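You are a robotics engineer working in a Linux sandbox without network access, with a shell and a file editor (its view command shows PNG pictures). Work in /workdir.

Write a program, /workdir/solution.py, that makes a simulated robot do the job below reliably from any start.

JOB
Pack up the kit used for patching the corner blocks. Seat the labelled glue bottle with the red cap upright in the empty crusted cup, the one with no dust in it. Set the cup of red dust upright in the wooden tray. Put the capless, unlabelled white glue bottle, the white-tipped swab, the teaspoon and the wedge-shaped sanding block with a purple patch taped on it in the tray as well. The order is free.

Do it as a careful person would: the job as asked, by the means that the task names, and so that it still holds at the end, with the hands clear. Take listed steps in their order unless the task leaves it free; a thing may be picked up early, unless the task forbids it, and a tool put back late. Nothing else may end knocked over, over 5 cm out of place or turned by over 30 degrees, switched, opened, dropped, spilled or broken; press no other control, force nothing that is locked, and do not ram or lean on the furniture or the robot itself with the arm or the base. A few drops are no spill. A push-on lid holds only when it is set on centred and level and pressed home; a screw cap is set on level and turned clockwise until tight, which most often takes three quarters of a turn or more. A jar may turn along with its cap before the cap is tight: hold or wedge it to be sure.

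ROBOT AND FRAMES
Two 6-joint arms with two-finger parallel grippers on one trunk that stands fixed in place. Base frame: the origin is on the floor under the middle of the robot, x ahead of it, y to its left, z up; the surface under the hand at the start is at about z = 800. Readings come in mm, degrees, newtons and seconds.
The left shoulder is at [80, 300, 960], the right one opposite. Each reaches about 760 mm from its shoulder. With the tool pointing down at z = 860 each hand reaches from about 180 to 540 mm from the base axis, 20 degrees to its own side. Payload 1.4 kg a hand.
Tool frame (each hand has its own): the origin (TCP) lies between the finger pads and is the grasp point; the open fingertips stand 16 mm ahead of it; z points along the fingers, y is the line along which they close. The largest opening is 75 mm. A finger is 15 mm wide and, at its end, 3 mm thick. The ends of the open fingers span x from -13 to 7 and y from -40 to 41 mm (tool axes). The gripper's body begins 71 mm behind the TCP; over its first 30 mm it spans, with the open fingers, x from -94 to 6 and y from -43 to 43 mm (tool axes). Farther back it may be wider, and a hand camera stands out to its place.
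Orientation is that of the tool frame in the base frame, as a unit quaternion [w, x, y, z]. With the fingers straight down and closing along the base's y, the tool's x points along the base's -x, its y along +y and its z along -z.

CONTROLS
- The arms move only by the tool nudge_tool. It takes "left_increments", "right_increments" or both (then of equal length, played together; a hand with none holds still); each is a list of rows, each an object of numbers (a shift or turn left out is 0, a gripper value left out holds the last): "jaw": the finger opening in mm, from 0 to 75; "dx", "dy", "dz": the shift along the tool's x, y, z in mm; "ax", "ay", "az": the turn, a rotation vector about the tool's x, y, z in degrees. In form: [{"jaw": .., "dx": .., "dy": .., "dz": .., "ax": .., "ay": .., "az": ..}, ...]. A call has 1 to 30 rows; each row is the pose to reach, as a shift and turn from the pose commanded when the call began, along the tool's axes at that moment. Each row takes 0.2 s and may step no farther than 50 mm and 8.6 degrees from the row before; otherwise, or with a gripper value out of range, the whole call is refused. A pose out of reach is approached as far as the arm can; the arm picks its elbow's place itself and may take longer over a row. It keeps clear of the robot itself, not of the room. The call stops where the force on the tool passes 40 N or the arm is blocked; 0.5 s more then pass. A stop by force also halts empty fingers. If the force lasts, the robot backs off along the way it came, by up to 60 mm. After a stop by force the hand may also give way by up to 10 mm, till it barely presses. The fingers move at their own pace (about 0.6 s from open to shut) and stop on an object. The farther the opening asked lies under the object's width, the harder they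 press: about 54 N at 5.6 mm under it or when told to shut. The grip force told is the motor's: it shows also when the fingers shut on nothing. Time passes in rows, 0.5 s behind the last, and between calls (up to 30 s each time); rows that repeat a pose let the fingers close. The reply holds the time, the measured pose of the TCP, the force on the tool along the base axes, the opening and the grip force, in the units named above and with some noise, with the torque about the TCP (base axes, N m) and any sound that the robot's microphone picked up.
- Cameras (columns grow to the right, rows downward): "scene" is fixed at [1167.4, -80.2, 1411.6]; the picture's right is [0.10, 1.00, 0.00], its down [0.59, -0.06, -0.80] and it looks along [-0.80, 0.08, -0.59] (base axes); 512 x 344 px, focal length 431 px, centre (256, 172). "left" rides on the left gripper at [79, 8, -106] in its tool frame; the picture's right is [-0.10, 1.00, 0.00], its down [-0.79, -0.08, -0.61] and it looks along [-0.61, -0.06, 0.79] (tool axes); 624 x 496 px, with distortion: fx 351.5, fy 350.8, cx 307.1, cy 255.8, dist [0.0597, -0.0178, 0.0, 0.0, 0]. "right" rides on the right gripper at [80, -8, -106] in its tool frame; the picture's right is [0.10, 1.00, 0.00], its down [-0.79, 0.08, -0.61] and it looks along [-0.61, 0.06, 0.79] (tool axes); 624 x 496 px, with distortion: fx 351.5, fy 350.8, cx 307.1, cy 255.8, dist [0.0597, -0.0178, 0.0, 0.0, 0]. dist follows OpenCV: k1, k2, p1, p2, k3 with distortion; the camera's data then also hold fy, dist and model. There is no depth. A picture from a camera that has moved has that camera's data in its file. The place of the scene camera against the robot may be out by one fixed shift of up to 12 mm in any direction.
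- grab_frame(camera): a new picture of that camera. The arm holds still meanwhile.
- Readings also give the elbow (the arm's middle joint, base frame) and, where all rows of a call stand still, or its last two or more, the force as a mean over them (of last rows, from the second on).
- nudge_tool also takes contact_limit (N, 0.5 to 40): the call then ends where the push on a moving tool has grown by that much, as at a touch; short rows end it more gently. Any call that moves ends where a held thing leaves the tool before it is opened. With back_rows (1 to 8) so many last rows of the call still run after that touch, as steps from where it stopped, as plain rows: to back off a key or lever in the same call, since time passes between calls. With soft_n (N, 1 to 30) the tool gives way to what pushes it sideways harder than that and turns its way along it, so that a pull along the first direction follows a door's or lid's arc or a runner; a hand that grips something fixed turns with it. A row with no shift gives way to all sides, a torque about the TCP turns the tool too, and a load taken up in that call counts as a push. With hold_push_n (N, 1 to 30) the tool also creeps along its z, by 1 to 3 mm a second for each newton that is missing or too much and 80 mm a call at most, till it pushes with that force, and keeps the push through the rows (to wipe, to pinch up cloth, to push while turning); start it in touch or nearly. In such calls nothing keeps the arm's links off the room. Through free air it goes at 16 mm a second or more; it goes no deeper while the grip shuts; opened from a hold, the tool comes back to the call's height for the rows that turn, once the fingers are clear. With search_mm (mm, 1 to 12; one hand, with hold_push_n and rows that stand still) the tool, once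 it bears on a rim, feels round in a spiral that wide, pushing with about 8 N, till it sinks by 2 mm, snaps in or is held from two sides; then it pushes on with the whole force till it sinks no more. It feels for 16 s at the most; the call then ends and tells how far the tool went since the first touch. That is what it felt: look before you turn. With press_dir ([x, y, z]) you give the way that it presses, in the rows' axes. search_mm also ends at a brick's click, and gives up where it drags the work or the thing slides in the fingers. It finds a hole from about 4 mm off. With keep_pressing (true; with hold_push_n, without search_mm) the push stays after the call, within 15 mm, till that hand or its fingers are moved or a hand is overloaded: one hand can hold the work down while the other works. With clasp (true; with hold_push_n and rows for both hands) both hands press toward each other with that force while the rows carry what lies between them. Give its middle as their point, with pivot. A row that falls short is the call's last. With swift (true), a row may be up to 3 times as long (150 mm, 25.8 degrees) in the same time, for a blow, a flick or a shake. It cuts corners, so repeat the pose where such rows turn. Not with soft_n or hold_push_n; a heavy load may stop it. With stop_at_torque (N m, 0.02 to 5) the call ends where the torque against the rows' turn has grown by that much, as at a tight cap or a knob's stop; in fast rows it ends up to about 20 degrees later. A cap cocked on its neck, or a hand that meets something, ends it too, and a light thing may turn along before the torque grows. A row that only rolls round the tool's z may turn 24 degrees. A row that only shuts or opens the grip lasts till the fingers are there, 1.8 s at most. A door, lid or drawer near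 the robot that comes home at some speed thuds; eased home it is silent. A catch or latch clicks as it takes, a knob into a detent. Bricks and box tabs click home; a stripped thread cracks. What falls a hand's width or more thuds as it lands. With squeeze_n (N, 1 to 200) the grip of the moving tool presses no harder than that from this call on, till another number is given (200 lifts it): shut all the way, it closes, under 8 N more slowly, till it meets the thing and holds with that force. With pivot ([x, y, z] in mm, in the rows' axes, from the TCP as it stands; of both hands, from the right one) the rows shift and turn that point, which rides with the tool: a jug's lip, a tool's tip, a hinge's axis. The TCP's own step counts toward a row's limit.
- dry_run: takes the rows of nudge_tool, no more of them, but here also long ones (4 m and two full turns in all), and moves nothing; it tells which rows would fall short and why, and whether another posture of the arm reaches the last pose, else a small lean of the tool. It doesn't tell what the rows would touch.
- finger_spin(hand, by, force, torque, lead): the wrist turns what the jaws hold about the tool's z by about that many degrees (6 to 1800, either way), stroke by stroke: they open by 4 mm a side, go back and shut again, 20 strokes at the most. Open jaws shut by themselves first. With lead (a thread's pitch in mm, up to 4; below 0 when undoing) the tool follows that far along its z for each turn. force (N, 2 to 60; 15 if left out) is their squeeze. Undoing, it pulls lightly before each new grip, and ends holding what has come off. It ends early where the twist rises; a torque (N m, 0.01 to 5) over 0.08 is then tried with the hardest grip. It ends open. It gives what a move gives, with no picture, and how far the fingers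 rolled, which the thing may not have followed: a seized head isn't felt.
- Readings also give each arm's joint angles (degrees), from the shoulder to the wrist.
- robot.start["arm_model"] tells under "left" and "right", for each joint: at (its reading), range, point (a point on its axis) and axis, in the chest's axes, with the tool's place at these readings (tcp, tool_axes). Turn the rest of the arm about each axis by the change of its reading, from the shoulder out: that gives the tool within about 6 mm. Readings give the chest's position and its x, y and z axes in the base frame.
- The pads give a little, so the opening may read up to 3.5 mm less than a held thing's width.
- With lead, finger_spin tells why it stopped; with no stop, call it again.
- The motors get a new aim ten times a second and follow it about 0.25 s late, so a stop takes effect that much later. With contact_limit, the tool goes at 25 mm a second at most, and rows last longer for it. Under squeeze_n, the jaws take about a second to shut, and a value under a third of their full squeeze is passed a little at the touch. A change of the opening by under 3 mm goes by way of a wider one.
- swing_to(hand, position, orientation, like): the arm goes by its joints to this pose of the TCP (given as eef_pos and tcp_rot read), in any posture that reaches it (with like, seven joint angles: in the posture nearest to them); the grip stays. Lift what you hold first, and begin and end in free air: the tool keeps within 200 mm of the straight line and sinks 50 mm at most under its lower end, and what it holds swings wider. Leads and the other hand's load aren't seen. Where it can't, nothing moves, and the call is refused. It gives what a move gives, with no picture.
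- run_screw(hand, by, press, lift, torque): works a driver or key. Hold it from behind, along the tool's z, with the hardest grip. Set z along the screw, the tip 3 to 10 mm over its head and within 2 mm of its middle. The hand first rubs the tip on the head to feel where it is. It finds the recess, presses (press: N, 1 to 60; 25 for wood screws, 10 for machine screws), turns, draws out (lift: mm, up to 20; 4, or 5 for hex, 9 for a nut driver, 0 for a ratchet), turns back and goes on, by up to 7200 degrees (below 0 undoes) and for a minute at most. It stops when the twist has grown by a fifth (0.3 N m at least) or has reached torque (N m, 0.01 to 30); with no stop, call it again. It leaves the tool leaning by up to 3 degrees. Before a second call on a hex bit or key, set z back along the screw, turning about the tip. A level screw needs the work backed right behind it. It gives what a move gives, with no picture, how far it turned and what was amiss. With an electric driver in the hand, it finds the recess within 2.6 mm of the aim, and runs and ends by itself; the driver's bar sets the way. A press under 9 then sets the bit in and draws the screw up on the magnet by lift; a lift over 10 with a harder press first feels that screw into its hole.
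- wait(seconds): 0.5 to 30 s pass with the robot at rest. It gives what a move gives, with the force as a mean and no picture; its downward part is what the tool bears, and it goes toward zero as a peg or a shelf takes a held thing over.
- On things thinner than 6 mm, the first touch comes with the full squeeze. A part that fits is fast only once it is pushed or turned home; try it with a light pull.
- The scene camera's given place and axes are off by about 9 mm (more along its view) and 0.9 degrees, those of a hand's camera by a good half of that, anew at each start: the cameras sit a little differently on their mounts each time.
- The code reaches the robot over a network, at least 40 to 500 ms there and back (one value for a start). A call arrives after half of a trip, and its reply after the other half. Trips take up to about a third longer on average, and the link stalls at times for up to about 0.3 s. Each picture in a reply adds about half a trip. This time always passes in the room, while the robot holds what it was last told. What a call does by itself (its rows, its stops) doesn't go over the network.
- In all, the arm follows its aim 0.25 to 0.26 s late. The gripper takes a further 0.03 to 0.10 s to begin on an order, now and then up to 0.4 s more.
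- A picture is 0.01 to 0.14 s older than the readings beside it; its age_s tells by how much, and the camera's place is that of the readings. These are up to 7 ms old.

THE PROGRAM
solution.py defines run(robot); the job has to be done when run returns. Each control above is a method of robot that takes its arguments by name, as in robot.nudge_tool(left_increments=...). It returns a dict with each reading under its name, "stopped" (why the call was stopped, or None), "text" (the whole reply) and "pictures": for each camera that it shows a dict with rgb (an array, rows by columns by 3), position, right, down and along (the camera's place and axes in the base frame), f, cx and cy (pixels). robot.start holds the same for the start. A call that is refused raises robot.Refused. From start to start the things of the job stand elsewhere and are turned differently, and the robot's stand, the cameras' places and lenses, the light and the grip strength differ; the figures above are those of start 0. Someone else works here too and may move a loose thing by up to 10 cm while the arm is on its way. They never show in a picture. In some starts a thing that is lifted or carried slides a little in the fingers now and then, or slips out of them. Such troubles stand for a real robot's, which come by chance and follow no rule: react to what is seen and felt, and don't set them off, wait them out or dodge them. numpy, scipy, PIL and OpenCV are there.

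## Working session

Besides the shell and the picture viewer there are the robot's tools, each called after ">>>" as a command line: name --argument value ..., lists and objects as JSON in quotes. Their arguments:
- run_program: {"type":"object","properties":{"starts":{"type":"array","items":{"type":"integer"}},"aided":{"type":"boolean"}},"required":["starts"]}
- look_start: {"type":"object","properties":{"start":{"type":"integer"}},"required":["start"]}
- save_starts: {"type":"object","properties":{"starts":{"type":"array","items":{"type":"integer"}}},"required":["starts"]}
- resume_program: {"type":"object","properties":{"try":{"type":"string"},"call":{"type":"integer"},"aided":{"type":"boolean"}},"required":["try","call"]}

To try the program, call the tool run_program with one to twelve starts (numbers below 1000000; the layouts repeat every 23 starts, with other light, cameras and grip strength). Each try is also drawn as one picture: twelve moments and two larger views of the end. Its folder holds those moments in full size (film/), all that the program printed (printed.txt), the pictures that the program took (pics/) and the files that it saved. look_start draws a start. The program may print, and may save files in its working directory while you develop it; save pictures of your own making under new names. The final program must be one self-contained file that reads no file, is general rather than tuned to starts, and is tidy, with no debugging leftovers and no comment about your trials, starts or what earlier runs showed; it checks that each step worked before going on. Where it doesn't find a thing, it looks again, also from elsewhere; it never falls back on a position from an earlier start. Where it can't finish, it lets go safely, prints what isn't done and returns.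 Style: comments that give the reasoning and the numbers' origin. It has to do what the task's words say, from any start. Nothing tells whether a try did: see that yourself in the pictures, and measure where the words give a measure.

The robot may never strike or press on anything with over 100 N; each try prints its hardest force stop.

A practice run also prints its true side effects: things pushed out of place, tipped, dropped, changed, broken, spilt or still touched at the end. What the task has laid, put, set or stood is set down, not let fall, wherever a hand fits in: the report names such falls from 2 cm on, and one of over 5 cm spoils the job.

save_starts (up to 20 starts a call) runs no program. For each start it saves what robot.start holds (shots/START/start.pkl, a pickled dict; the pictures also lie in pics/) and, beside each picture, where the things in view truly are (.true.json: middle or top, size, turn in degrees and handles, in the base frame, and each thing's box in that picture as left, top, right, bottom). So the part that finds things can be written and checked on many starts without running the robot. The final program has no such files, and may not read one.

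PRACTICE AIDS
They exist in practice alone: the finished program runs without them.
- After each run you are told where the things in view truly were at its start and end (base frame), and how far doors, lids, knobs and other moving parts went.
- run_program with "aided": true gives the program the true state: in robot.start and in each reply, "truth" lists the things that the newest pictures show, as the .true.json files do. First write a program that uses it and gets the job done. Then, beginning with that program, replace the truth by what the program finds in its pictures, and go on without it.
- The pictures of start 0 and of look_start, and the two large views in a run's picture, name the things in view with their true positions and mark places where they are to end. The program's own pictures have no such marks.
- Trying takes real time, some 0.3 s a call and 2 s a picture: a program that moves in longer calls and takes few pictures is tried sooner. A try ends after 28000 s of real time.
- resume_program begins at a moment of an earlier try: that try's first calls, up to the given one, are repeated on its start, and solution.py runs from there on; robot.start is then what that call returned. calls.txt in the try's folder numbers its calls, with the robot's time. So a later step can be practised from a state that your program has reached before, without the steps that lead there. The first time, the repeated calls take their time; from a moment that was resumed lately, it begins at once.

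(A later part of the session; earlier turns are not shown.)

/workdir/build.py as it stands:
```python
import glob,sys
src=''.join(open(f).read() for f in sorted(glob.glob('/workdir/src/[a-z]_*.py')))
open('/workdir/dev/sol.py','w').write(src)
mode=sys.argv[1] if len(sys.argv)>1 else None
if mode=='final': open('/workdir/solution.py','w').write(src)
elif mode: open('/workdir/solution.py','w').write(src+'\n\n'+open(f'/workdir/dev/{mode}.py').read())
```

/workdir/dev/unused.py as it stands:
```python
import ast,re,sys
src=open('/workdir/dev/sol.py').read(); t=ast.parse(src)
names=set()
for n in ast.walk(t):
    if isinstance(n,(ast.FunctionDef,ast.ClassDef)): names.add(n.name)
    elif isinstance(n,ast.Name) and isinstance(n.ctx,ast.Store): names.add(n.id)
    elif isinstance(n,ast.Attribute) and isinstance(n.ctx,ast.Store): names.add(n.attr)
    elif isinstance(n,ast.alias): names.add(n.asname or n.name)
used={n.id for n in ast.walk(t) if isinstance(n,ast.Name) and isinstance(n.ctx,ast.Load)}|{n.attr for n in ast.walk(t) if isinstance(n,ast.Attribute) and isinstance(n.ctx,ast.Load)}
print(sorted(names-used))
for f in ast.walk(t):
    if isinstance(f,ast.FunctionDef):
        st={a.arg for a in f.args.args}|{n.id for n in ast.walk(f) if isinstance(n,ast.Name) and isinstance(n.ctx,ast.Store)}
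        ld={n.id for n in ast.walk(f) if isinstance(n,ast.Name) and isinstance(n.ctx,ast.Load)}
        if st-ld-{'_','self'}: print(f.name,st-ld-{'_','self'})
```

>>> run_program --starts '[1,5,7,10,16,21]' --aided true

```text
start 1: the program ran to its end; ended at 540 s after 198 calls; force stops 0; side effects: none; picture: runs/031_start1/film.png
truly, at the start (base frame, mm): labelled thin-glue bottle middle [533.0, -230.0, 852.0], turned 160.0 degrees; bottle cup top [640.0, -132.0, 803.0], turned -90.0 degrees; taped sanding block middle [631.0, 136.0, 818.0], turned -57.0 degrees; wooden tray top [470.0, -30.0, 808.0], turned -92.0 degrees; red dust cup middle [657.0, -6.0, 832.0], turned 15.0 degrees; bare thin-glue bottle middle [384.0, 174.0, 852.0], turned -40.0 degrees; teaspoon middle [557.0, -358.0, 807.0], turned -93.0 degrees; glue swab middle [416.0, -194.0, 803.0], turned 156.0 degrees; nozzle cap middle [533.0, -230.0, 895.0], turned 160.0 degrees; wooden tray middle [470.0, -30.0, 825.0], turned -90.0 degrees; bottle cup middle [640.0, -130.0, 831.0], turned -90.0 degrees; corner block middle [788.0, 206.0, 819.0], turned -142.0 degrees; corner block middle [812.0, 239.0, 819.0], turned 171.0 degrees; corner block middle [785.0, 87.0, 822.0], turned 75.0 degrees; sander lever middle [827.0, -176.0, 909.0], turned to -0.0 degrees (shut 0.0, open 9.0)
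truly, at the end (base frame, mm): labelled thin-glue bottle middle [639.0, -130.0, 856.0], turned -105.0 degrees; bottle cup top [640.0, -132.0, 803.0], turned -90.0 degrees; taped sanding block middle [487.0, 7.0, 826.0], turned -72.0 degrees; wooden tray top [470.0, -30.0, 808.0], turned -92.0 degrees; red dust cup middle [501.0, -80.0, 840.0], turned -21.0 degrees; bare thin-glue bottle middle [519.0, 40.0, 860.0], turned 44.0 degrees; teaspoon middle [444.0, -16.0, 815.0], turned -86.0 degrees; glue swab middle [419.0, -32.0, 812.0], turned -84.0 degrees
truly, parts that move: sander lever turns from 0 (shut) to 9 (open) degrees: -0 at the start, -0 to -0 on the way, -0 at the end; sander pad turns from 0 (shut) to 360 (open) degrees: 0 at the start, 0 to 0 on the way, 0 at the end
65 Setback: dropped for practice.
166 Setback: dropped for practice.

start 5: the program ran to its end; ended at 541 s after 186 calls; force stops 0; side effects: none; picture: runs/031_start5/film.png
truly, at the start (base frame, mm): labelled thin-glue bottle middle [507.0, -297.0, 852.0], turned 2.0 degrees; taped sanding block middle [457.0, 312.0, 818.0], turned 14.0 degrees; wooden tray top [420.0, 20.0, 808.0], turned -92.0 degrees; red dust cup middle [613.0, 122.0, 832.0], turned 41.0 degrees; bare thin-glue bottle middle [344.0, 253.0, 852.0], turned 40.0 degrees; teaspoon middle [387.0, -347.0, 807.0], turned 5.0 degrees; glue swab middle [389.0, -194.0, 804.0], turned -78.0 degrees; wooden tray middle [420.0, 20.0, 825.0], turned -90.0 degrees; nozzle cap middle [507.0, -297.0, 895.0], turned 2.0 degrees; corner block middle [738.0, 256.0, 819.0], turned -142.0 degrees; corner block middle [762.0, 289.0, 819.0], turned 171.0 degrees; sander hose middle [698.0, -581.0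, 821.0]; corner block middle [735.0, 137.0, 822.0], turned 75.0 degrees; corner block middle [767.0, 177.0, 826.0], turned 127.0 degrees; corner block middle [798.0, 255.0, 822.0], turned -102.0 degrees; bottle cup middle [590.0, -80.0, 831.0], turned -90.0 degrees
truly, at the end (base frame, mm): labelled thin-glue bottle middle [589.0, -82.0, 856.0], turned 19.0 degrees; taped sanding block middle [437.0, 59.0, 826.0], turned -75.0 degrees; wooden tray top [420.0, 20.0, 808.0], turned -92.0 degrees; red dust cup middle [451.0, -32.0, 840.0], turned 72.0 degrees; bare thin-glue bottle middle [465.0, 78.0, 860.0], turned 60.0 degrees; teaspoon middle [389.0, 34.0, 815.0], turned 89.0 degrees; glue swab middle [361.0, 17.0, 812.0], turned -86.0 degrees
truly, parts that move: sander lever turns from 0 (shut) to 9 (open) degrees: -0 at the start, -0 to -0 on the way, -0 at the end; sander pad turns from 0 (shut) to 360 (open) degrees: 0 at the start, 0 to 0 on the way, 0 at the end
70 Setback: dropped for practice.
156 Setback: dropped for practice.

start 7: the program ran to its end; ended at 492 s after 180 calls; force stops 0; side effects: none; picture: runs/031_start7/film.png
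truly, at the start (base frame, mm): labelled thin-glue bottle middle [601.0, -294.0, 852.0], turned 51.0 degrees; bottle cup top [640.0, -82.0, 803.0], turned -90.0 degrees; taped sanding block middle [613.0, 147.0, 818.0], turned 171.0 degrees; wooden tray top [470.0, 20.0, 808.0], turned -92.0 degrees; red dust cup middle [649.0, 47.0, 832.0], turned 36.0 degrees; bare thin-glue bottle middle [537.0, 240.0, 852.0], turned 156.0 degrees; teaspoon middle [399.0, -296.0, 807.0], turned -101.0 degrees; glue swab middle [517.0, -233.0, 804.0], turned -76.0 degrees; nozzle cap middle [601.0, -294.0, 895.0], turned 51.0 degrees; wooden tray middle [470.0, 20.0, 825.0], turned -90.0 degrees; bottle cup middle [640.0, -80.0, 831.0], turned -90.0 degrees; corner block middle [788.0, 256.0, 819.0], turned -142.0 degrees; corner block middle [812.0, 289.0, 819.0], turned 171.0 degrees; corner block middle [785.0, 137.0, 822.0], turned 75.0 degrees; corner block middle [817.0, 177.0, 826.0], turned 127.0 degrees
truly, at the end (base frame, mm): labelled thin-glue bottle middle [637.0, -81.0, 856.0], turned 23.0 degrees; bottle cup top [640.0, -82.0, 803.0], turned -90.0 degrees; taped sanding block middle [490.0, 60.0, 826.0], turned 107.0 degrees; wooden tray top [470.0, 20.0, 808.0], turned -92.0 degrees; red dust cup middle [505.0, -31.0, 840.0], turned -9.0 degrees; bare thin-glue bottle middle [518.0, 80.0, 860.0], turned 151.0 degrees; teaspoon middle [447.0, 31.0, 815.0], turned 99.0 degrees; glue swab middle [422.0, 22.0, 812.0], turned 96.0 degrees
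truly, parts that move: sander lever turns from 0 (shut) to 9 (open) degrees: -0 at the start, -0 to -0 on the way, -0 at the end; sander pad turns from 0 (shut) to 360 (open) degrees: 0 at the start, 0 to 0 on the way, 0 at the end
66 Setback: dropped for practice.

start 10: the program ran to its end; ended at 563 s after 207 calls; force stops 0; side effects: none; picture: runs/031_start10/film.png
truly, at the start (base frame, mm): labelled thin-glue bottle middle [539.0, -261.0, 852.0], turned -109.0 degrees; taped sanding block middle [489.0, 276.0, 818.0], turned -133.0 degrees; wooden tray top [420.0, 20.0, 808.0], turned -92.0 degrees; red dust cup middle [576.0, 53.0, 832.0], turned 13.0 degrees; bare thin-glue bottle middle [486.0, 181.0, 852.0], turned -30.0 degrees; teaspoon middle [381.0, -353.0, 807.0], turned 37.0 degrees; glue swab middle [369.0, -148.0, 803.0], turned 26.0 degrees; nozzle cap middle [539.0, -261.0, 895.0], turned -109.0 degrees; wooden tray middle [420.0, 20.0, 825.0], turned -90.0 degrees; bottle cup middle [590.0, -80.0, 831.0], turned -90.0 degrees; corner block middle [738.0, 256.0, 819.0], turned -142.0 degrees; corner block middle [735.0, 137.0, 822.0], turned 75.0 degrees; sander hose middle [698.0, -581.0, 821.0]; sander lever middle [777.0, -126.0, 909.0], turned to -0.0 degrees (shut 0.0, open 9.0); air sander middle [759.0, -140.0, 861.0], turned -142.0 degrees; corner block middle [779.0, 99.0, 826.0], turned -48.0 degrees
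truly, at the end (base frame, mm): labelled thin-glue bottle middle [586.0, -81.0, 856.0], turned 155.0 degrees; bottle cup top [590.0, -82.0, 803.0], turned -90.0 degrees; taped sanding block middle [438.0, 61.0, 826.0], turned 105.0 degrees; wooden tray top [420.0, 21.0, 808.0], turned -93.0 degrees; red dust cup middle [449.0, -33.0, 840.0], turned -45.0 degrees; bare thin-glue bottle middle [467.0, 79.0, 860.0], turned -7.0 degrees; teaspoon middle [396.0, 32.0, 815.0], turned 94.0 degrees; glue swab middle [371.0, 22.0, 812.0], turned 96.0 degrees
truly, parts that move: sander lever turns from 0 (shut) to 9 (open) degrees: -0 at the start, -0 to -0 on the way, -0 at the end; sander pad turns from 0 (shut) to 360 (open) degrees: 0 at the start, -0.3 to 0 on the way, -0.3 at the end
64 Setback: dropped for practice.
177 Setback: dropped for practice.

start 16: the program ran to its end; ended at 622 s after 213 calls; force stops 0; side effects: none; picture: runs/031_start16/film.png
truly, at the start (base frame, mm): labelled thin-glue bottle middle [547.0, -355.0, 852.0], turned -27.0 degrees; taped sanding block middle [612.0, 227.0, 818.0], turned 142.0 degrees; wooden tray top [470.0, -30.0, 808.0], turned -92.0 degrees; red dust cup middle [654.0, 5.0, 832.0], turned 47.0 degrees; bare thin-glue bottle middle [479.0, 213.0, 852.0], turned 26.0 degrees; teaspoon middle [427.0, -173.0, 807.0], turned -177.0 degrees; glue swab middle [466.0, -220.0, 804.0], turned 0.0 degrees; nozzle cap middle [547.0, -355.0, 895.0], turned -27.0 degrees; wooden tray middle [470.0, -30.0, 825.0], turned -90.0 degrees; corner block middle [788.0, 206.0, 819.0], turned -142.0 degrees; corner block middle [812.0, 239.0, 819.0], turned 171.0 degrees; corner block middle [785.0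, 87.0, 822.0], turned 75.0 degrees
truly, at the end (base frame, mm): labelled thin-glue bottle middle [639.0, -132.0, 856.0], turned 3.0 degrees; bottle cup top [640.0, -132.0, 803.0], turned -90.0 degrees; taped sanding block middle [490.0, 7.0, 826.0], turned 114.0 degrees; wooden tray top [471.0, -30.0, 808.0], turned -92.0 degrees; red dust cup middle [508.0, -84.0, 840.0], turned 53.0 degrees; bare thin-glue bottle middle [521.0, 40.0, 860.0], turned 26.0 degrees; teaspoon middle [450.0, -15.0, 815.0], turned -85.0 degrees; glue swab middle [421.0, -30.0, 812.0], turned 97.0 degrees
truly, parts that move: sander lever turns from 0 (shut) to 9 (open) degrees: -0 at the start, -0 to -0 on the way, -0 at the end; sander pad turns from 0 (shut) to 360 (open) degrees: 0 at the start, 0 to 0 on the way, 0 at the end
64 Setback: dropped for practice.
165 Setback: dropped for practice.

start 21: the program ran to its end; ended at 492 s after 177 calls; force stops 0; side effects: none; picture: runs/031_start21/film.png
truly, at the start (base frame, mm): labelled thin-glue bottle middle [514.0, -280.0, 852.0], turned -176.0 degrees; taped sanding block middle [498.0, 322.0, 818.0], turned -75.0 degrees; wooden tray top [420.0, 20.0, 808.0], turned -92.0 degrees; red dust cup middle [558.0, 183.0, 832.0], turned 166.0 degrees; bare thin-glue bottle middle [412.0, 229.0, 852.0], turned 171.0 degrees; teaspoon middle [412.0, -277.0, 807.0], turned -36.0 degrees; glue swab middle [422.0, -151.0, 804.0], turned 23.0 degrees; wooden tray middle [420.0, 20.0, 825.0], turned -90.0 degrees; nozzle cap middle [514.0, -280.0, 895.0], turned -176.0 degrees; corner block middle [738.0, 256.0, 819.0], turned -142.0 degrees; corner block middle [762.0, 289.0, 819.0], turned 171.0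 degrees; sander hose middle [698.0, -581.0, 821.0]; corner block middle [735.0, 137.0, 822.0], turned 75.0 degrees; corner block middle [767.0, 177.0, 826.0], turned 127.0 degrees; corner block middle [798.0, 255.0, 822.0], turned -102.0 degrees; bottle cup middle [590.0, -80.0, 831.0], turned -90.0 degrees
truly, at the end (base frame, mm): labelled thin-glue bottle middle [587.0, -80.0, 856.0], turned -166.0 degrees; bottle cup top [590.0, -82.0, 803.0], turned -90.0 degrees; taped sanding block middle [442.0, 56.0, 826.0], turned -72.0 degrees; wooden tray top [420.0, 20.0, 808.0], turned -92.0 degrees; red dust cup middle [455.0, -31.0, 840.0], turned 103.0 degrees; bare thin-glue bottle middle [470.0, 86.0, 860.0], turned -171.0 degrees; teaspoon middle [392.0, 32.0, 815.0], turned 95.0 degrees; glue swab middle [367.0, 16.0, 812.0], turned 95.0 degrees
truly, parts that move: sander lever turns from 0 (shut) to 9 (open) degrees: -0 at the start, -0 to -0 on the way, -0 at the end; sander pad turns from 0 (shut) to 360 (open) degrees: 0 at the start, 0 to 0 on the way, 0 at the end
65 Setback: dropped for practice.
```

```bash
cd /workdir && python3 build.py final && for d in runs/031_*; do echo == $d; awk '/DROP/{f=1} f&&/grip 0|PICK . (labelled|capless)|PRINT|DROP|!!/{print}' $d/notes.txt | sed -E 's/ +/ /g' | cut -c1-90 | grep -v -E "grip 0 -> (0\.|[1-4]\.|2[89]\.|3)"; done
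```

```text
== runs/031_start1
 61 DROP labelled bottle
 65 PRINT Setback: dropped for practice.
 68 PICK r labelled bottle 259.4 along=41 height=18 tilt=21 opening=47 roll=2 pitch=4 turn
 68 PICK l labelled bottle 1677.8 along=41 height=18 tilt=44 opening=43 roll=2 pitch=4 tur
 68 PICK r labelled bottle 0.0 along=-8 height=18 tilt=21 opening=58 roll=-0 pitch=-0 turn
 86 PICK r labelled bottle 0.8 along=39 height=18 tilt=-13 opening=50 roll=-0 pitch=4 turn
 86 PICK l labelled bottle 243.6 along=41 height=20 tilt=-34 opening=49 roll=0 pitch=-4 tu
 94 grip 0 -> 12.2 42.4
117 grip 0 -> 5.7 29.0
151 PICK l capless bottle 0.7 along=0 height=44 tilt=37 opening=61 roll=-1 pitch=-0 turn=3
162 DROP capless bottle
166 PRINT Setback: dropped for practice.
170 PICK l capless bottle 0.1 along=39 height=18 tilt=-26 opening=50 roll=0 pitch=-0 turn=
179 grip 0 -> 12.1 43.7
== runs/031_start10
 60 DROP labelled bottle
 64 PRINT Setback: dropped for practice.
 77 PICK r labelled bottle 18.6 along=41 height=18 tilt=-7 opening=50 roll=1 pitch=4 turn=
 77 PICK l labelled bottle 1933.2 along=40 height=18 tilt=44 opening=47 roll=2 pitch=4 tur
 77 PICK r labelled bottle 0.0 along=-8 height=18 tilt=15 opening=59 roll=0 pitch=-0 turn=
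 96 PICK r labelled bottle 1.0 along=39 height=18 tilt=-15 opening=49 roll=0 pitch=3 turn=
 96 PICK l labelled bottle 139.0 along=40 height=19 tilt=-16 opening=46 roll=0 pitch=3 tur
104 grip 0 -> 13.3 44.7
127 grip 0 -> 5.3 31.9
162 PICK l capless bottle 1.5 along=0 height=45 tilt=35 opening=60 roll=-0 pitch=-3 turn=2
173 DROP capless bottle
177 PRINT Setback: dropped for practice.
181 PICK l capless bottle 1.2 along=0 height=42 tilt=38 opening=61 roll=0 pitch=0 turn=35 
181 PICK r capless bottle 2.6 along=0 height=42 tilt=43 opening=61 roll=1 pitch=1 turn=-36
== runs/031_start16
 60 DROP labelled bottle
 64 PRINT Setback: dropped for practice.
 67 PICK r labelled bottle 270.3 along=41 height=18 tilt=23 opening=47 roll=2 pitch=4 turn
 67 PICK l labelled bottle 2183.1 along=41 height=18 tilt=23 opening=42 roll=2 pitch=4 tur
 67 PICK r labelled bottle 0.0 along=-10 height=18 tilt=21 opening=58 roll=-0 pitch=0 turn
 85 PICK r labelled bottle 0.9 along=39 height=18 tilt=-13 opening=50 roll=-0 pitch=4 turn
 85 PICK l labelled bottle 274.4 along=41 height=20 tilt=-34 opening=43 roll=2 pitch=-4 tu
 93 grip 0 -> 11.9 42.5
116 grip 0 -> 5.3 32.3
150 PICK l capless bottle 0.9 along=0 height=46 tilt=32 opening=61 roll=-0 pitch=1 turn=34
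161 DROP capless bottle
165 PRINT Setback: dropped for practice.
169 PICK l capless bottle 164.4 along=41 height=18 tilt=12 opening=32 roll=-2 pitch=4 turn
169 PICK r capless bottle 1129.1 along=39 height=18 tilt=3 opening=33 roll=-0 pitch=4 turn
169 PICK l capless bottle 0.1 along=-12 height=18 tilt=32 opening=57 roll=0 pitch=-0 turn=
187 PICK l capless bottle 0.7 along=39 height=18 tilt=-12 opening=50 roll=1 pitch=4 turn=-
187 PICK r capless bottle 26.8 along=39 height=18 tilt=40 opening=43 roll=2 pitch=-3 turn=
195 grip 0 -> 11.9 42.1
== runs/031_start21
 61 DROP labelled bottle
 65 PRINT Setback: dropped for practice.
 68 PICK r labelled bottle 254.4 along=41 height=18 tilt=19 opening=37 roll=2 pitch=4 turn
 68 PICK l labelled bottle 1680.4 along=41 height=18 tilt=3 opening=37 roll=-2 pitch=4 tur
 68 PICK r labelled bottle 0.1 along=-9 height=18 tilt=30 opening=58 roll=-0 pitch=-0 turn
 86 PICK r labelled bottle 0.9 along=39 height=18 tilt=-13 opening=49 roll=0 pitch=4 turn=
 86 PICK l labelled bottle 122.9 along=41 height=18 tilt=-15 opening=50 roll=-0 pitch=2 tu
 94 grip 0 -> 11.9 44.1
117 grip 0 -> 5.1 29.0
151 PICK l capless bottle 1.3 along=0 height=45 tilt=35 opening=61 roll=1 pitch=-1 turn=33
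== runs/031_start5
 66 DROP labelled bottle
 70 PRINT Setback: dropped for practice.
 73 PICK r labelled bottle 0.0 along=-0 height=80 tilt=48 opening=50 roll=-0 pitch=0 turn=
 81 grip 0 -> 16.2 16.5
 84 grip 0 -> 14.3 16.6
107 grip 0 -> 5.4 28.5
141 PICK l capless bottle 0.9 along=0 height=43 tilt=41 opening=62 roll=1 pitch=-0 turn=31
152 DROP capless bottle
156 PRINT Setback: dropped for practice.
160 PICK l capless bottle 0.8 along=0 height=44 tilt=36 opening=60 roll=0 pitch=-0 turn=34
160 PICK r capless bottle 1.3 along=0 height=42 tilt=39 opening=60 roll=-0 pitch=-1 turn=-
== runs/031_start7
 62 DROP labelled bottle
 66 PRINT Setback: dropped for practice.
 70 PICK r labelled bottle 193.3 along=41 height=18 tilt=15 opening=49 roll=2 pitch=4 turn
 70 PICK l labelled bottle 1586.0 along=40 height=18 tilt=-10 opening=40 roll=-0 pitch=4 t
 70 PICK r labelled bottle 0.0 along=-8 height=18 tilt=17 opening=57 roll=-0 pitch=-0 turn
 88 PICK r labelled bottle 2.0 along=38 height=18 tilt=-12 opening=39 roll=0 pitch=4 turn=
 88 PICK l labelled bottle 162.1 along=41 height=20 tilt=-21 opening=50 roll=0 pitch=-1 tu
 96 grip 0 -> 12.2 40.6
154 PICK l capless bottle 1.5 along=0 height=44 tilt=32 opening=60 roll=-0 pitch=-1 turn=2
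```

```bash
cd /workdir && python3 dev/unused.py; awk 'length>120{print FILENAME": "FNR}' solution.py; grep -n -i -E "start [0-9]|trial|earlier run|debug|TODO|open\(" solution.py; md5sum solution.py; cp solution.py /tmp/final_032.py; rm -rf /tmp/src_032; cp -r src /tmp/src_032; wc -l solution.py
```

```text
['_', '__init__', 'run']
1459e318e55263717d60234dd89a8785  solution.py
1594 solution.py
```

>>> run_program --starts '[95,96,97,98,99,100,101,102,103,104,105,106]'

```text
start 95: the program ran to its end; ended at 408 s after 145 calls; force stops 0; side effects: none; picture: runs/032_start95/film.png
truly, at the start (base frame, mm): labelled thin-glue bottle middle [626.0, -174.0, 852.0], turned 149.0 degrees; bottle cup top [640.0, -82.0, 803.0], turned -90.0 degrees; taped sanding block middle [551.0, 256.0, 818.0], turned -82.0 degrees; wooden tray top [470.0, 20.0, 808.0], turned -92.0 degrees; red dust cup middle [639.0, 121.0, 832.0], turned -87.0 degrees; bare thin-glue bottle middle [428.0, 317.0, 852.0], turned 179.0 degrees; teaspoon middle [534.0, -348.0, 807.0], turned -150.0 degrees; glue swab middle [426.0, -186.0, 803.0], turned 176.0 degrees; wooden tray middle [470.0, 20.0, 825.0], turned -90.0 degrees; bottle cup middle [640.0, -80.0, 831.0], turned -90.0 degrees; corner block middle [788.0, 256.0, 819.0], turned -142.0 degrees; corner block middle [812.0, 289.0, 819.0], turned 171.0 degrees; corner block middle [785.0, 137.0, 822.0], turned 75.0 degrees; corner block middle [817.0, 177.0, 826.0], turned 127.0 degrees
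truly, at the end (base frame, mm): labelled thin-glue bottle middle [638.0, -83.0, 856.0], turned 159.0 degrees; bottle cup top [640.0, -82.0, 803.0], turned -90.0 degrees; taped sanding block middle [486.0, 59.0, 826.0], turned -76.0 degrees; wooden tray top [470.0, 20.0, 808.0], turned -92.0 degrees; red dust cup middle [510.0, -33.0, 840.0], turned -72.0 degrees; bare thin-glue bottle middle [515.0, 77.0, 860.0], turned 174.0 degrees; teaspoon middle [444.0, 31.0, 815.0], turned -87.0 degrees; glue swab middle [419.0, 17.0, 812.0], turned -85.0 degrees
truly, parts that move: sander lever turns from 0 (shut) to 9 (open) degrees: -0 at the start, -0 to -0 on the way, -0 at the end; sander pad turns from 0 (shut) to 360 (open) degrees: 0 at the start, 0 to 0 on the way, 0 at the end

start 96: the program ran to its end; ended at 403 s after 143 calls; force stops 0; side effects: none; picture: runs/032_start96/film.png
truly, at the start (base frame, mm): labelled thin-glue bottle middle [554.0, -262.0, 852.0], turned 31.0 degrees; taped sanding block middle [530.0, 212.0, 818.0], turned 129.0 degrees; wooden tray top [470.0, -30.0, 808.0], turned -92.0 degrees; red dust cup middle [686.0, 22.0, 832.0], turned -170.0 degrees; bare thin-glue bottle middle [440.0, 275.0, 852.0], turned -15.0 degrees; teaspoon middle [547.0, -387.0, 807.0], turned 73.0 degrees; glue swab middle [425.0, -231.0, 803.0], turned -10.0 degrees; nozzle cap middle [554.0, -262.0, 895.0], turned 31.0 degrees; wooden tray middle [470.0, -30.0, 825.0], turned -90.0 degrees; bottle cup middle [640.0, -130.0, 831.0], turned -90.0 degrees; corner block middle [788.0, 206.0, 819.0], turned -142.0 degrees; corner block middle [812.0, 239.0, 819.0], turned 171.0 degrees; corner block middle [785.0, 87.0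, 822.0], turned 75.0 degrees; sander lever middle [827.0, -176.0, 909.0], turned to -0.0 degrees (shut 0.0, open 9.0)
truly, at the end (base frame, mm): labelled thin-glue bottle middle [639.0, -132.0, 856.0], turned 40.0 degrees; bottle cup top [640.0, -132.0, 803.0], turned -90.0 degrees; taped sanding block middle [494.0, 7.0, 826.0], turned 112.0 degrees; wooden tray top [470.0, -30.0, 808.0], turned -92.0 degrees; red dust cup middle [504.0, -84.0, 840.0], turned 175.0 degrees; bare thin-glue bottle middle [519.0, 34.0, 860.0], turned 5.0 degrees; teaspoon middle [444.0, -20.0, 815.0], turned 95.0 degrees; glue swab middle [418.0, -32.0, 812.0], turned 96.0 degrees
truly, parts that move: sander lever turns from 0 (shut) to 9 (open) degrees: -0 at the start, -0 to -0 on the way, -0 at the end; sander pad turns from 0 (shut) to 360 (open) degrees: 0 at the start, 0 to 0 on the way, 0 at the end

start 97: the program ran to its end; ended at 398 s after 140 calls; force stops 0; side effects: none; picture: runs/032_start97/film.png
truly, at the start (base frame, mm): labelled thin-glue bottle middle [507.0, -297.0, 852.0], turned 2.0 degrees; taped sanding block middle [457.0, 312.0, 818.0], turned 14.0 degrees; wooden tray top [420.0, 20.0, 808.0], turned -92.0 degrees; red dust cup middle [613.0, 122.0, 832.0], turned 41.0 degrees; bare thin-glue bottle middle [344.0, 253.0, 852.0], turned 40.0 degrees; teaspoon middle [387.0, -347.0, 807.0], turned 5.0 degrees; glue swab middle [389.0, -194.0, 804.0], turned -78.0 degrees; wooden tray middle [420.0, 20.0, 825.0], turned -90.0 degrees; nozzle cap middle [507.0, -297.0, 895.0], turned 2.0 degrees; corner block middle [738.0, 256.0, 819.0], turned -142.0 degrees; corner block middle [762.0, 289.0, 819.0], turned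 171.0 degrees; sander hose middle [698.0, -581.0, 821.0]; corner block middle [735.0, 137.0, 822.0], turned 75.0 degrees; corner block middle [767.0, 177.0, 826.0], turned 127.0 degrees; corner block middle [798.0, 255.0, 822.0], turned -102.0 degrees; bottle cup middle [590.0, -80.0, 831.0], turned -90.0 degrees
truly, at the end (base frame, mm): labelled thin-glue bottle middle [587.0, -82.0, 856.0], turned 24.0 degrees; bottle cup top [590.0, -82.0, 803.0], turned -90.0 degrees; taped sanding block middle [438.0, 59.0, 826.0], turned -69.0 degrees; wooden tray top [420.0, 20.0, 808.0], turned -92.0 degrees; red dust cup middle [450.0, -31.0, 840.0], turned -20.0 degrees; bare thin-glue bottle middle [468.0, 83.0, 860.0], turned 84.0 degrees; teaspoon middle [394.0, 33.0, 815.0], turned 98.0 degrees; glue swab middle [368.0, 20.0, 812.0], turned -84.0 degrees
truly, parts that move: sander lever turns from 0 (shut) to 9 (open) degrees: -0 at the start, -0 to -0 on the way, -0 at the end; sander pad turns from 0 (shut) to 360 (open) degrees: 0 at the start, 0 to 0 on the way, 0 at the end

start 98: the program ran to its end; ended at 393 s after 143 calls; force stops 0; side effects: none; picture: runs/032_start98/film.png
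truly, at the start (base frame, mm): labelled thin-glue bottle middle [629.0, -224.0, 852.0], turned 110.0 degrees; taped sanding block middle [468.0, 225.0, 818.0], turned 52.0 degrees; wooden tray top [470.0, -30.0, 808.0], turned -92.0 degrees; red dust cup middle [676.0, 134.0, 832.0], turned 9.0 degrees; bare thin-glue bottle middle [538.0, 153.0, 852.0], turned -5.0 degrees; teaspoon middle [404.0, -400.0, 807.0], turned -145.0 degrees; glue swab middle [428.0, -177.0, 804.0], turned -7.0 degrees; nozzle cap middle [629.0, -224.0, 895.0], turned 110.0 degrees; wooden tray middle [470.0, -30.0, 825.0], turned -90.0 degrees; bottle cup middle [640.0, -130.0, 831.0], turned -90.0 degrees; corner block middle [788.0, 206.0, 819.0], turned -142.0 degrees; corner block middle [812.0, 239.0, 819.0], turned 171.0 degrees; corner block middle [785.0, 87.0, 822.0], turned 75.0 degrees
truly, at the end (base frame, mm): labelled thin-glue bottle middle [638.0, -131.0, 856.0], turned 118.0 degrees; bottle cup top [640.0, -132.0, 803.0], turned -90.0 degrees; taped sanding block middle [490.0, 8.0, 826.0], turned -74.0 degrees; wooden tray top [470.0, -30.0, 808.0], turned -92.0 degrees; red dust cup middle [509.0, -79.0, 840.0], turned 23.0 degrees; bare thin-glue bottle middle [517.0, 31.0, 860.0], turned 21.0 degrees; teaspoon middle [447.0, -16.0, 815.0], turned -87.0 degrees; glue swab middle [422.0, -30.0, 812.0], turned 95.0 degrees
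truly, parts that move: sander lever turns from 0 (shut) to 9 (open) degrees: -0 at the start, -0 to -0 on the way, -0 at the end; sander pad turns from 0 (shut) to 360 (open) degrees: 0 at the start, 0 to 0 on the way, 0 at the end

start 99: the program ran to its end; ended at 442 s after 146 calls; force stops 0; side effects: none; picture: runs/032_start99/film.png
truly, at the start (base frame, mm): labelled thin-glue bottle middle [601.0, -294.0, 852.0], turned 51.0 degrees; taped sanding block middle [613.0, 147.0, 818.0], turned 171.0 degrees; wooden tray top [470.0, 20.0, 808.0], turned -92.0 degrees; red dust cup middle [649.0, 47.0, 832.0], turned 36.0 degrees; bare thin-glue bottle middle [537.0, 240.0, 852.0], turned 156.0 degrees; teaspoon middle [399.0, -296.0, 807.0], turned -101.0 degrees; glue swab middle [517.0, -233.0, 804.0], turned -76.0 degrees; nozzle cap middle [601.0, -294.0, 895.0], turned 51.0 degrees; wooden tray middle [470.0, 20.0, 825.0], turned -90.0 degrees; bottle cup middle [640.0, -80.0, 831.0], turned -90.0 degrees; corner block middle [785.0, 137.0, 822.0], turned 75.0 degrees; corner block middle [817.0, 177.0, 826.0], turned 127.0 degrees
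truly, at the end (base frame, mm): labelled thin-glue bottle middle [637.0, -81.0, 856.0], turned 71.0 degrees; bottle cup top [640.0, -82.0, 803.0], turned -90.0 degrees; taped sanding block middle [490.0, 57.0, 826.0], turned 107.0 degrees; wooden tray top [471.0, 20.0, 808.0], turned -92.0 degrees; red dust cup middle [504.0, -35.0, 840.0], turned -2.0 degrees; bare thin-glue bottle middle [519.0, 80.0, 860.0], turned 157.0 degrees; teaspoon middle [449.0, 31.0, 815.0], turned -87.0 degrees; glue swab middle [420.0, 17.0, 812.0], turned 96.0 degrees
truly, parts that move: sander lever turns from 0 (shut) to 9 (open) degrees: -0 at the start, -0 to -0 on the way, -0 at the end; sander pad turns from 0 (shut) to 360 (open) degrees: 0 at the start, 0 to 0 on the way, 0 at the end
Setback: the sanding block is not where it was seen.

start 100: the program ran to its end; ended at 419 s after 147 calls; force stops 0; side effects: none; picture: runs/032_start100/film.png
truly, at the start (base frame, mm): labelled thin-glue bottle middle [589.0, -163.0, 852.0], turned -146.0 degrees; bottle cup top [640.0, -82.0, 803.0], turned -90.0 degrees; taped sanding block middle [645.0, 271.0, 818.0], turned 101.0 degrees; wooden tray top [470.0, 20.0, 808.0], turned -92.0 degrees; red dust cup middle [674.0, 132.0, 832.0], turned -164.0 degrees; bare thin-glue bottle middle [440.0, 265.0, 852.0], turned -114.0 degrees; teaspoon middle [477.0, -373.0, 807.0], turned 19.0 degrees; glue swab middle [466.0, -207.0, 804.0], turned 161.0 degrees; nozzle cap middle [589.0, -163.0, 895.0], turned -146.0 degrees; wooden tray middle [470.0, 20.0, 825.0], turned -90.0 degrees; bottle cup middle [640.0, -80.0, 831.0], turned -90.0 degrees; corner block middle [788.0, 256.0, 819.0], turned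 -142.0 degrees; corner block middle [812.0, 289.0, 819.0], turned 171.0 degrees; corner block middle [785.0, 137.0, 822.0], turned 75.0 degrees; corner block middle [817.0, 177.0, 826.0], turned 127.0 degrees
truly, at the end (base frame, mm): labelled thin-glue bottle middle [637.0, -83.0, 856.0], turned -142.0 degrees; bottle cup top [640.0, -82.0, 803.0], turned -90.0 degrees; taped sanding block middle [487.0, 56.0, 826.0], turned 105.0 degrees; wooden tray top [470.0, 20.0, 808.0], turned -92.0 degrees; red dust cup middle [505.0, -32.0, 840.0], turned -154.0 degrees; bare thin-glue bottle middle [518.0, 83.0, 860.0], turned -67.0 degrees; teaspoon middle [441.0, 32.0, 815.0], turned 98.0 degrees; glue swab middle [417.0, 18.0, 812.0], turned -84.0 degrees
truly, parts that move: sander lever turns from 0 (shut) to 9 (open) degrees: -0 at the start, -0 to -0 on the way, -0 at the end; sander pad turns from 0 (shut) to 360 (open) degrees: 0 at the start, 0 to 0 on the way, 0 at the end
Setback: the sanding block is not where it was seen.

start 101: the program ran to its end; ended at 399 s after 141 calls; force stops 0; side effects: none; picture: runs/032_start101/film.png
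truly, at the start (base frame, mm): labelled thin-glue bottle middle [532.0, -307.0, 852.0], turned -15.0 degrees; bottle cup top [590.0, -82.0, 803.0], turned -90.0 degrees; taped sanding block middle [596.0, 300.0, 818.0], turned -165.0 degrees; wooden tray top [420.0, 20.0, 808.0], turned -92.0 degrees; red dust cup middle [613.0, 210.0, 832.0], turned 75.0 degrees; bare thin-glue bottle middle [411.0, 207.0, 852.0], turned -17.0 degrees; teaspoon middle [350.0, -278.0, 807.0], turned 51.0 degrees; glue swab middle [433.0, -292.0, 804.0], turned -82.0 degrees; wooden tray middle [420.0, 20.0, 825.0], turned -90.0 degrees; nozzle cap middle [532.0, -307.0, 895.0], turned -15.0 degrees; corner block middle [738.0, 256.0, 819.0], turned -142.0 degrees; corner block middle [762.0, 289.0, 819.0], turned 171.0 degrees; corner block middle [735.0, 137.0, 822.0], turned 75.0 degrees; sander hose middle [698.0, -581.0, 821.0]; corner block middle [767.0, 177.0, 826.0], turned 127.0 degrees; corner block middle [798.0, 255.0, 822.0], turned -102.0 degrees
truly, at the end (base frame, mm): labelled thin-glue bottle middle [587.0, -82.0, 856.0], turned 17.0 degrees; bottle cup top [590.0, -82.0, 803.0], turned -90.0 degrees; taped sanding block middle [442.0, 54.0, 826.0], turned 117.0 degrees; wooden tray top [420.0, 20.0, 808.0], turned -92.0 degrees; red dust cup middle [453.0, -35.0, 840.0], turned 109.0 degrees; bare thin-glue bottle middle [468.0, 82.0, 860.0], turned -43.0 degrees; teaspoon middle [393.0, 33.0, 815.0], turned 97.0 degrees; glue swab middle [366.0, 16.0, 812.0], turned 97.0 degrees
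truly, parts that move: sander lever turns from 0 (shut) to 9 (open) degrees: -0 at the start, -0 to -0 on the way, -0 at the end; sander pad turns from 0 (shut) to 360 (open) degrees: 0 at the start, 0 to 0 on the way, 0 at the end

start 102: the program ran to its end; ended at 408 s after 141 calls; force stops 0; side effects: none; picture: runs/032_start102/film.png
truly, at the start (base frame, mm): labelled thin-glue bottle middle [539.0, -261.0, 852.0], turned -109.0 degrees; taped sanding block middle [489.0, 276.0, 818.0], turned -133.0 degrees; wooden tray top [420.0, 20.0, 808.0], turned -92.0 degrees; red dust cup middle [576.0, 53.0, 832.0], turned 13.0 degrees; bare thin-glue bottle middle [486.0, 181.0, 852.0], turned -30.0 degrees; teaspoon middle [381.0, -353.0, 807.0], turned 37.0 degrees; glue swab middle [369.0, -148.0, 803.0], turned 26.0 degrees; nozzle cap middle [539.0, -261.0, 895.0], turned -109.0 degrees; wooden tray middle [420.0, 20.0, 825.0], turned -90.0 degrees; bottle cup middle [590.0, -80.0, 831.0], turned -90.0 degrees; corner block middle [738.0, 256.0, 819.0], turned -142.0 degrees; corner block middle [735.0, 137.0, 822.0], turned 75.0 degrees; corner block middle [767.0, 177.0, 826.0], turned 127.0 degrees; sander hose middle [698.0, -581.0, 821.0]; sander lever middle [777.0, -126.0, 909.0], turned to -0.0 degrees (shut 0.0, open 9.0); air sander middle [759.0, -140.0, 861.0], turned -142.0 degrees
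truly, at the end (base frame, mm): labelled thin-glue bottle middle [589.0, -81.0, 856.0], turned -65.0 degrees; taped sanding block middle [445.0, 55.0, 826.0], turned 111.0 degrees; wooden tray top [420.0, 20.0, 808.0], turned -92.0 degrees; red dust cup middle [452.0, -34.0, 840.0], turned -48.0 degrees; bare thin-glue bottle middle [469.0, 82.0, 860.0], turned -3.0 degrees; teaspoon middle [398.0, 30.0, 815.0], turned 95.0 degrees; glue swab middle [370.0, 12.0, 812.0], turned 96.0 degrees
truly, parts that move: sander lever turns from 0 (shut) to 9 (open) degrees: -0 at the start, -0 to -0 on the way, -0 at the end; sander pad turns from 0 (shut) to 360 (open) degrees: 0 at the start, 0 to 0 on the way, 0 at the end

start 103: the program ran to its end; ended at 449 s after 156 calls; force stops 0; side effects: none; picture: runs/032_start103/film.png
truly, at the start (base frame, mm): labelled thin-glue bottle middle [570.0, -232.0, 852.0], turned 156.0 degrees; taped sanding block middle [608.0, 277.0, 818.0], turned -131.0 degrees; wooden tray top [470.0, 20.0, 808.0], turned -92.0 degrees; red dust cup middle [670.0, 51.0, 832.0], turned 139.0 degrees; bare thin-glue bottle middle [469.0, 255.0, 852.0], turned -29.0 degrees; teaspoon middle [443.0, -159.0, 807.0], turned -135.0 degrees; glue swab middle [423.0, -272.0, 803.0], turned -178.0 degrees; nozzle cap middle [570.0, -232.0, 895.0], turned 156.0 degrees; wooden tray middle [470.0, 20.0, 825.0], turned -90.0 degrees; bottle cup middle [640.0, -80.0, 831.0], turned -90.0 degrees; corner block middle [788.0, 256.0, 819.0], turned -142.0 degrees; corner block middle [785.0, 137.0, 822.0], turned 75.0 degrees; corner block middle [817.0, 177.0, 826.0], turned 127.0 degrees
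truly, at the end (base frame, mm): labelled thin-glue bottle middle [637.0, -82.0, 856.0], turned 164.0 degrees; bottle cup top [640.0, -82.0, 803.0], turned -90.0 degrees; taped sanding block middle [483.0, 58.0, 826.0], turned 99.0 degrees; wooden tray top [470.0, 20.0, 808.0], turned -92.0 degrees; red dust cup middle [500.0, -21.0, 840.0], turned 134.0 degrees; bare thin-glue bottle middle [514.0, 76.0, 860.0], turned 10.0 degrees; teaspoon middle [447.0, 29.0, 815.0], turned -86.0 degrees; glue swab middle [422.0, 16.0, 812.0], turned -84.0 degrees
truly, parts that move: sander lever turns from 0 (shut) to 9 (open) degrees: -0 at the start, -0 to -0 on the way, -0 at the end; sander pad turns from 0 (shut) to 360 (open) degrees: 0 at the start, 0 to 0 on the way, 0 at the end
Setback: the right arm was stopped: stopped in row 7 (right hand): the held thing left the tool; the commanded pose is now the measured one.

start 104: the program ran to its end; ended at 405 s after 144 calls; force stops 0; side effects: none; picture: runs/032_start104/film.png
truly, at the start (base frame, mm): labelled thin-glue bottle middle [558.0, -127.0, 852.0], turned -40.0 degrees; bottle cup top [640.0, -32.0, 803.0], turned -90.0 degrees; taped sanding block middle [565.0, 288.0, 818.0], turned -139.0 degrees; wooden tray top [470.0, 70.0, 808.0], turned -92.0 degrees; red dust cup middle [694.0, 209.0, 832.0], turned -101.0 degrees; bare thin-glue bottle middle [405.0, 364.0, 852.0], turned -153.0 degrees; teaspoon middle [402.0, -303.0, 807.0], turned 108.0 degrees; glue swab middle [550.0, -229.0, 804.0], turned 43.0 degrees; nozzle cap middle [558.0, -127.0, 895.0], turned -40.0 degrees; wooden tray middle [470.0, 70.0, 825.0], turned -90.0 degrees; bottle cup middle [640.0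, -30.0, 831.0], turned -90.0 degrees; corner block middle [785.0, 187.0, 822.0], turned 75.0 degrees; sander hose middle [748.0, -531.0, 821.0]
truly, at the end (base frame, mm): labelled thin-glue bottle middle [638.0, -33.0, 856.0], turned -32.0 degrees; bottle cup top [640.0, -32.0, 803.0], turned -90.0 degrees; taped sanding block middle [492.0, 105.0, 826.0], turned 108.0 degrees; wooden tray top [470.0, 70.0, 808.0], turned -92.0 degrees; red dust cup middle [506.0, 16.0, 840.0], turned -174.0 degrees; bare thin-glue bottle middle [517.0, 130.0, 860.0], turned -129.0 degrees; teaspoon middle [451.0, 82.0, 815.0], turned -88.0 degrees; glue swab middle [422.0, 70.0, 812.0], turned 96.0 degrees
truly, parts that move: sander lever turns from 0 (shut) to 9 (open) degrees: -0 at the start, -0 to -0 on the way, -0 at the end; sander pad turns from 0 (shut) to 360 (open) degrees: 0 at the start, 0 to 0 on the way, 0 at the end

start 105: the program ran to its end; ended at 429 s after 143 calls; force stops 0; side effects: none; picture: runs/032_start105/film.png
truly, at the start (base frame, mm): labelled thin-glue bottle middle [689.0, -155.0, 852.0], turned 163.0 degrees; bottle cup top [690.0, -82.0, 803.0], turned -90.0 degrees; taped sanding block middle [555.0, 195.0, 818.0], turned 50.0 degrees; wooden tray top [520.0, 20.0, 808.0], turned -92.0 degrees; red dust cup middle [680.0, 97.0, 832.0], turned 78.0 degrees; bare thin-glue bottle middle [530.0, 286.0, 852.0], turned -98.0 degrees; teaspoon middle [492.0, -340.0, 807.0], turned 38.0 degrees; glue swab middle [487.0, -191.0, 804.0], turned -177.0 degrees; wooden tray middle [520.0, 20.0, 825.0], turned -90.0 degrees; nozzle cap middle [689.0, -155.0, 895.0], turned 163.0 degrees; bottle cup middle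 [690.0, -80.0, 831.0], turned -90.0 degrees
truly, at the end (base frame, mm): labelled thin-glue bottle middle [688.0, -81.0, 856.0], turned -162.0 degrees; bottle cup top [690.0, -82.0, 803.0], turned -90.0 degrees; taped sanding block middle [542.0, 59.0, 826.0], turned -64.0 degrees; wooden tray top [520.0, 20.0, 808.0], turned -92.0 degrees; red dust cup middle [553.0, -31.0, 840.0], turned 86.0 degrees; bare thin-glue bottle middle [576.0, 87.0, 860.0], turned -123.0 degrees; teaspoon middle [493.0, 32.0, 815.0], turned 94.0 degrees; glue swab middle [473.0, 18.0, 812.0], turned -85.0 degrees
truly, parts that move: sander lever turns from 0 (shut) to 9 (open) degrees: -0 at the start, -0 to -0 on the way, -0 at the end; sander pad turns from 0 (shut) to 360 (open) degrees: 0 at the start, 0 to 0 on the way, 0 at the end

start 106: the program ran to its end; ended at 436 s after 146 calls; force stops 0; side effects: none; picture: runs/032_start106/film.png
truly, at the start (base frame, mm): labelled thin-glue bottle middle [561.0, -74.0, 852.0], turned 67.0 degrees; bottle cup top [640.0, -32.0, 803.0], turned -90.0 degrees; taped sanding block middle [620.0, 289.0, 818.0], turned -8.0 degrees; wooden tray top [470.0, 70.0, 808.0], turned -92.0 degrees; red dust cup middle [612.0, 194.0, 832.0], turned 166.0 degrees; bare thin-glue bottle middle [430.0, 309.0, 852.0], turned 2.0 degrees; teaspoon middle [416.0, -211.0, 807.0], turned -120.0 degrees; glue swab middle [466.0, -120.0, 804.0], turned 0.0 degrees; wooden tray middle [470.0, 70.0, 825.0], turned -90.0 degrees; nozzle cap middle [561.0, -74.0, 895.0], turned 67.0 degrees; bottle cup middle [640.0, -30.0, 831.0], turned -90.0 degrees; corner block middle [788.0, 306.0, 819.0], turned -142.0 degrees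; corner block middle [785.0, 187.0, 822.0], turned 75.0 degrees; sander hose middle [748.0, -531.0, 821.0]; corner block middle [812.0, 339.0, 819.0], turned 171.0 degrees; corner block middle [817.0, 227.0, 826.0], turned 127.0 degrees
truly, at the end (base frame, mm): labelled thin-glue bottle middle [640.0, -29.0, 856.0], turned 70.0 degrees; bottle cup top [640.0, -32.0, 803.0], turned -90.0 degrees; taped sanding block middle [489.0, 106.0, 826.0], turned -68.0 degrees; wooden tray top [470.0, 70.0, 808.0], turned -92.0 degrees; red dust cup middle [507.0, 15.0, 840.0], turned 148.0 degrees; bare thin-glue bottle middle [514.0, 130.0, 860.0], turned 2.0 degrees; teaspoon middle [449.0, 82.0, 815.0], turned -87.0 degrees; glue swab middle [421.0, 67.0, 812.0], turned 96.0 degrees
truly, parts that move: sander lever turns from 0 (shut) to 9 (open) degrees: -0 at the start, -0 to -0 on the way, -0 at the end; sander pad turns from 0 (shut) to 360 (open) degrees: 0 at the start, 0 to 0 on the way, 0 at the end
```

```bash
cd /workdir && ls runs/032_start103 runs/032_start103/film; ls runs/032_start103/pics | head -100 | tr '\n' ' '; grep -n -i "left the tool" -B6 -A3 runs/032_start103/calls.txt | cut -c1-200 | head -30; sed -n 1,5p runs/032_start103/calls.txt | cut -c1-200
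```

```text
runs/032_start103:
calls.txt
film
film.png
pics
printed.txt
solution.py

runs/032_start103/film:
00_0s.png
01_25s.png
02_53s.png
03_77s.png
04_116s.png
05_137s.png
06_179s.png
07_214s.png
08_276s.png
09_330s.png
10_415s.png
11_449s.png
000_left.json 000_left.png 000_right.json 000_right.png 000_scene.json 000_scene.png 006_scene.json 006_scene.png 009_right.json 009_right.png 012_right.json 012_right.png 016_right.json 016_right.png 019_right.json 019_right.png 023_right.json 023_right.png 026_right.json 026_right.png 029_right.json 029_right.png 035_right.json 035_right.png 038_right.json 038_right.png 041_right.json 041_right.png 045_right.json 045_right.png 047_right.json 047_right.png 051_right.json 051_right.png 058_right.json 058_right.png 061_right.json 061_right.png 064_right.json 064_right.png 067_right.json 067_right.png 071_right.json 071_right.png 073_right.json 073_right.png 076_right.json 076_right.png 082_right.json 082_right.png 085_right.json 085_right.png 087_right.json 087_right.png 091_right.json 091_right.png 093_right.json 093_right.png 097_right.json 097_right.png 099_right.json 099_right.png 102_right.json 102_right.png 107_right.json 107_right.png 112_left.json 112_left.png 115_left.json 115_left.png 118_left.json 118_left.png 120_left.json 120_left.png 124_left.json 124_left.png 126_left.json 126_left.png 128_left.json 128_left.png 134_left.json 134_left.png 136_left.json 136_left.png 139_left.json 139_left.png 142_left.json 142_left.png 144_left.json 144_left.png 148_left.json 148_left.png 151_left.json 151_left.png 154_left.json 154_left.png 159_left.json 159_left.png 162_left.json 162_left.png 1 1.8 s nudge_tool
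2 3.6 s nudge_tool
3 8.4 s nudge_tool
4 13.1 s nudge_tool
5 13.2 s grab_frame
```

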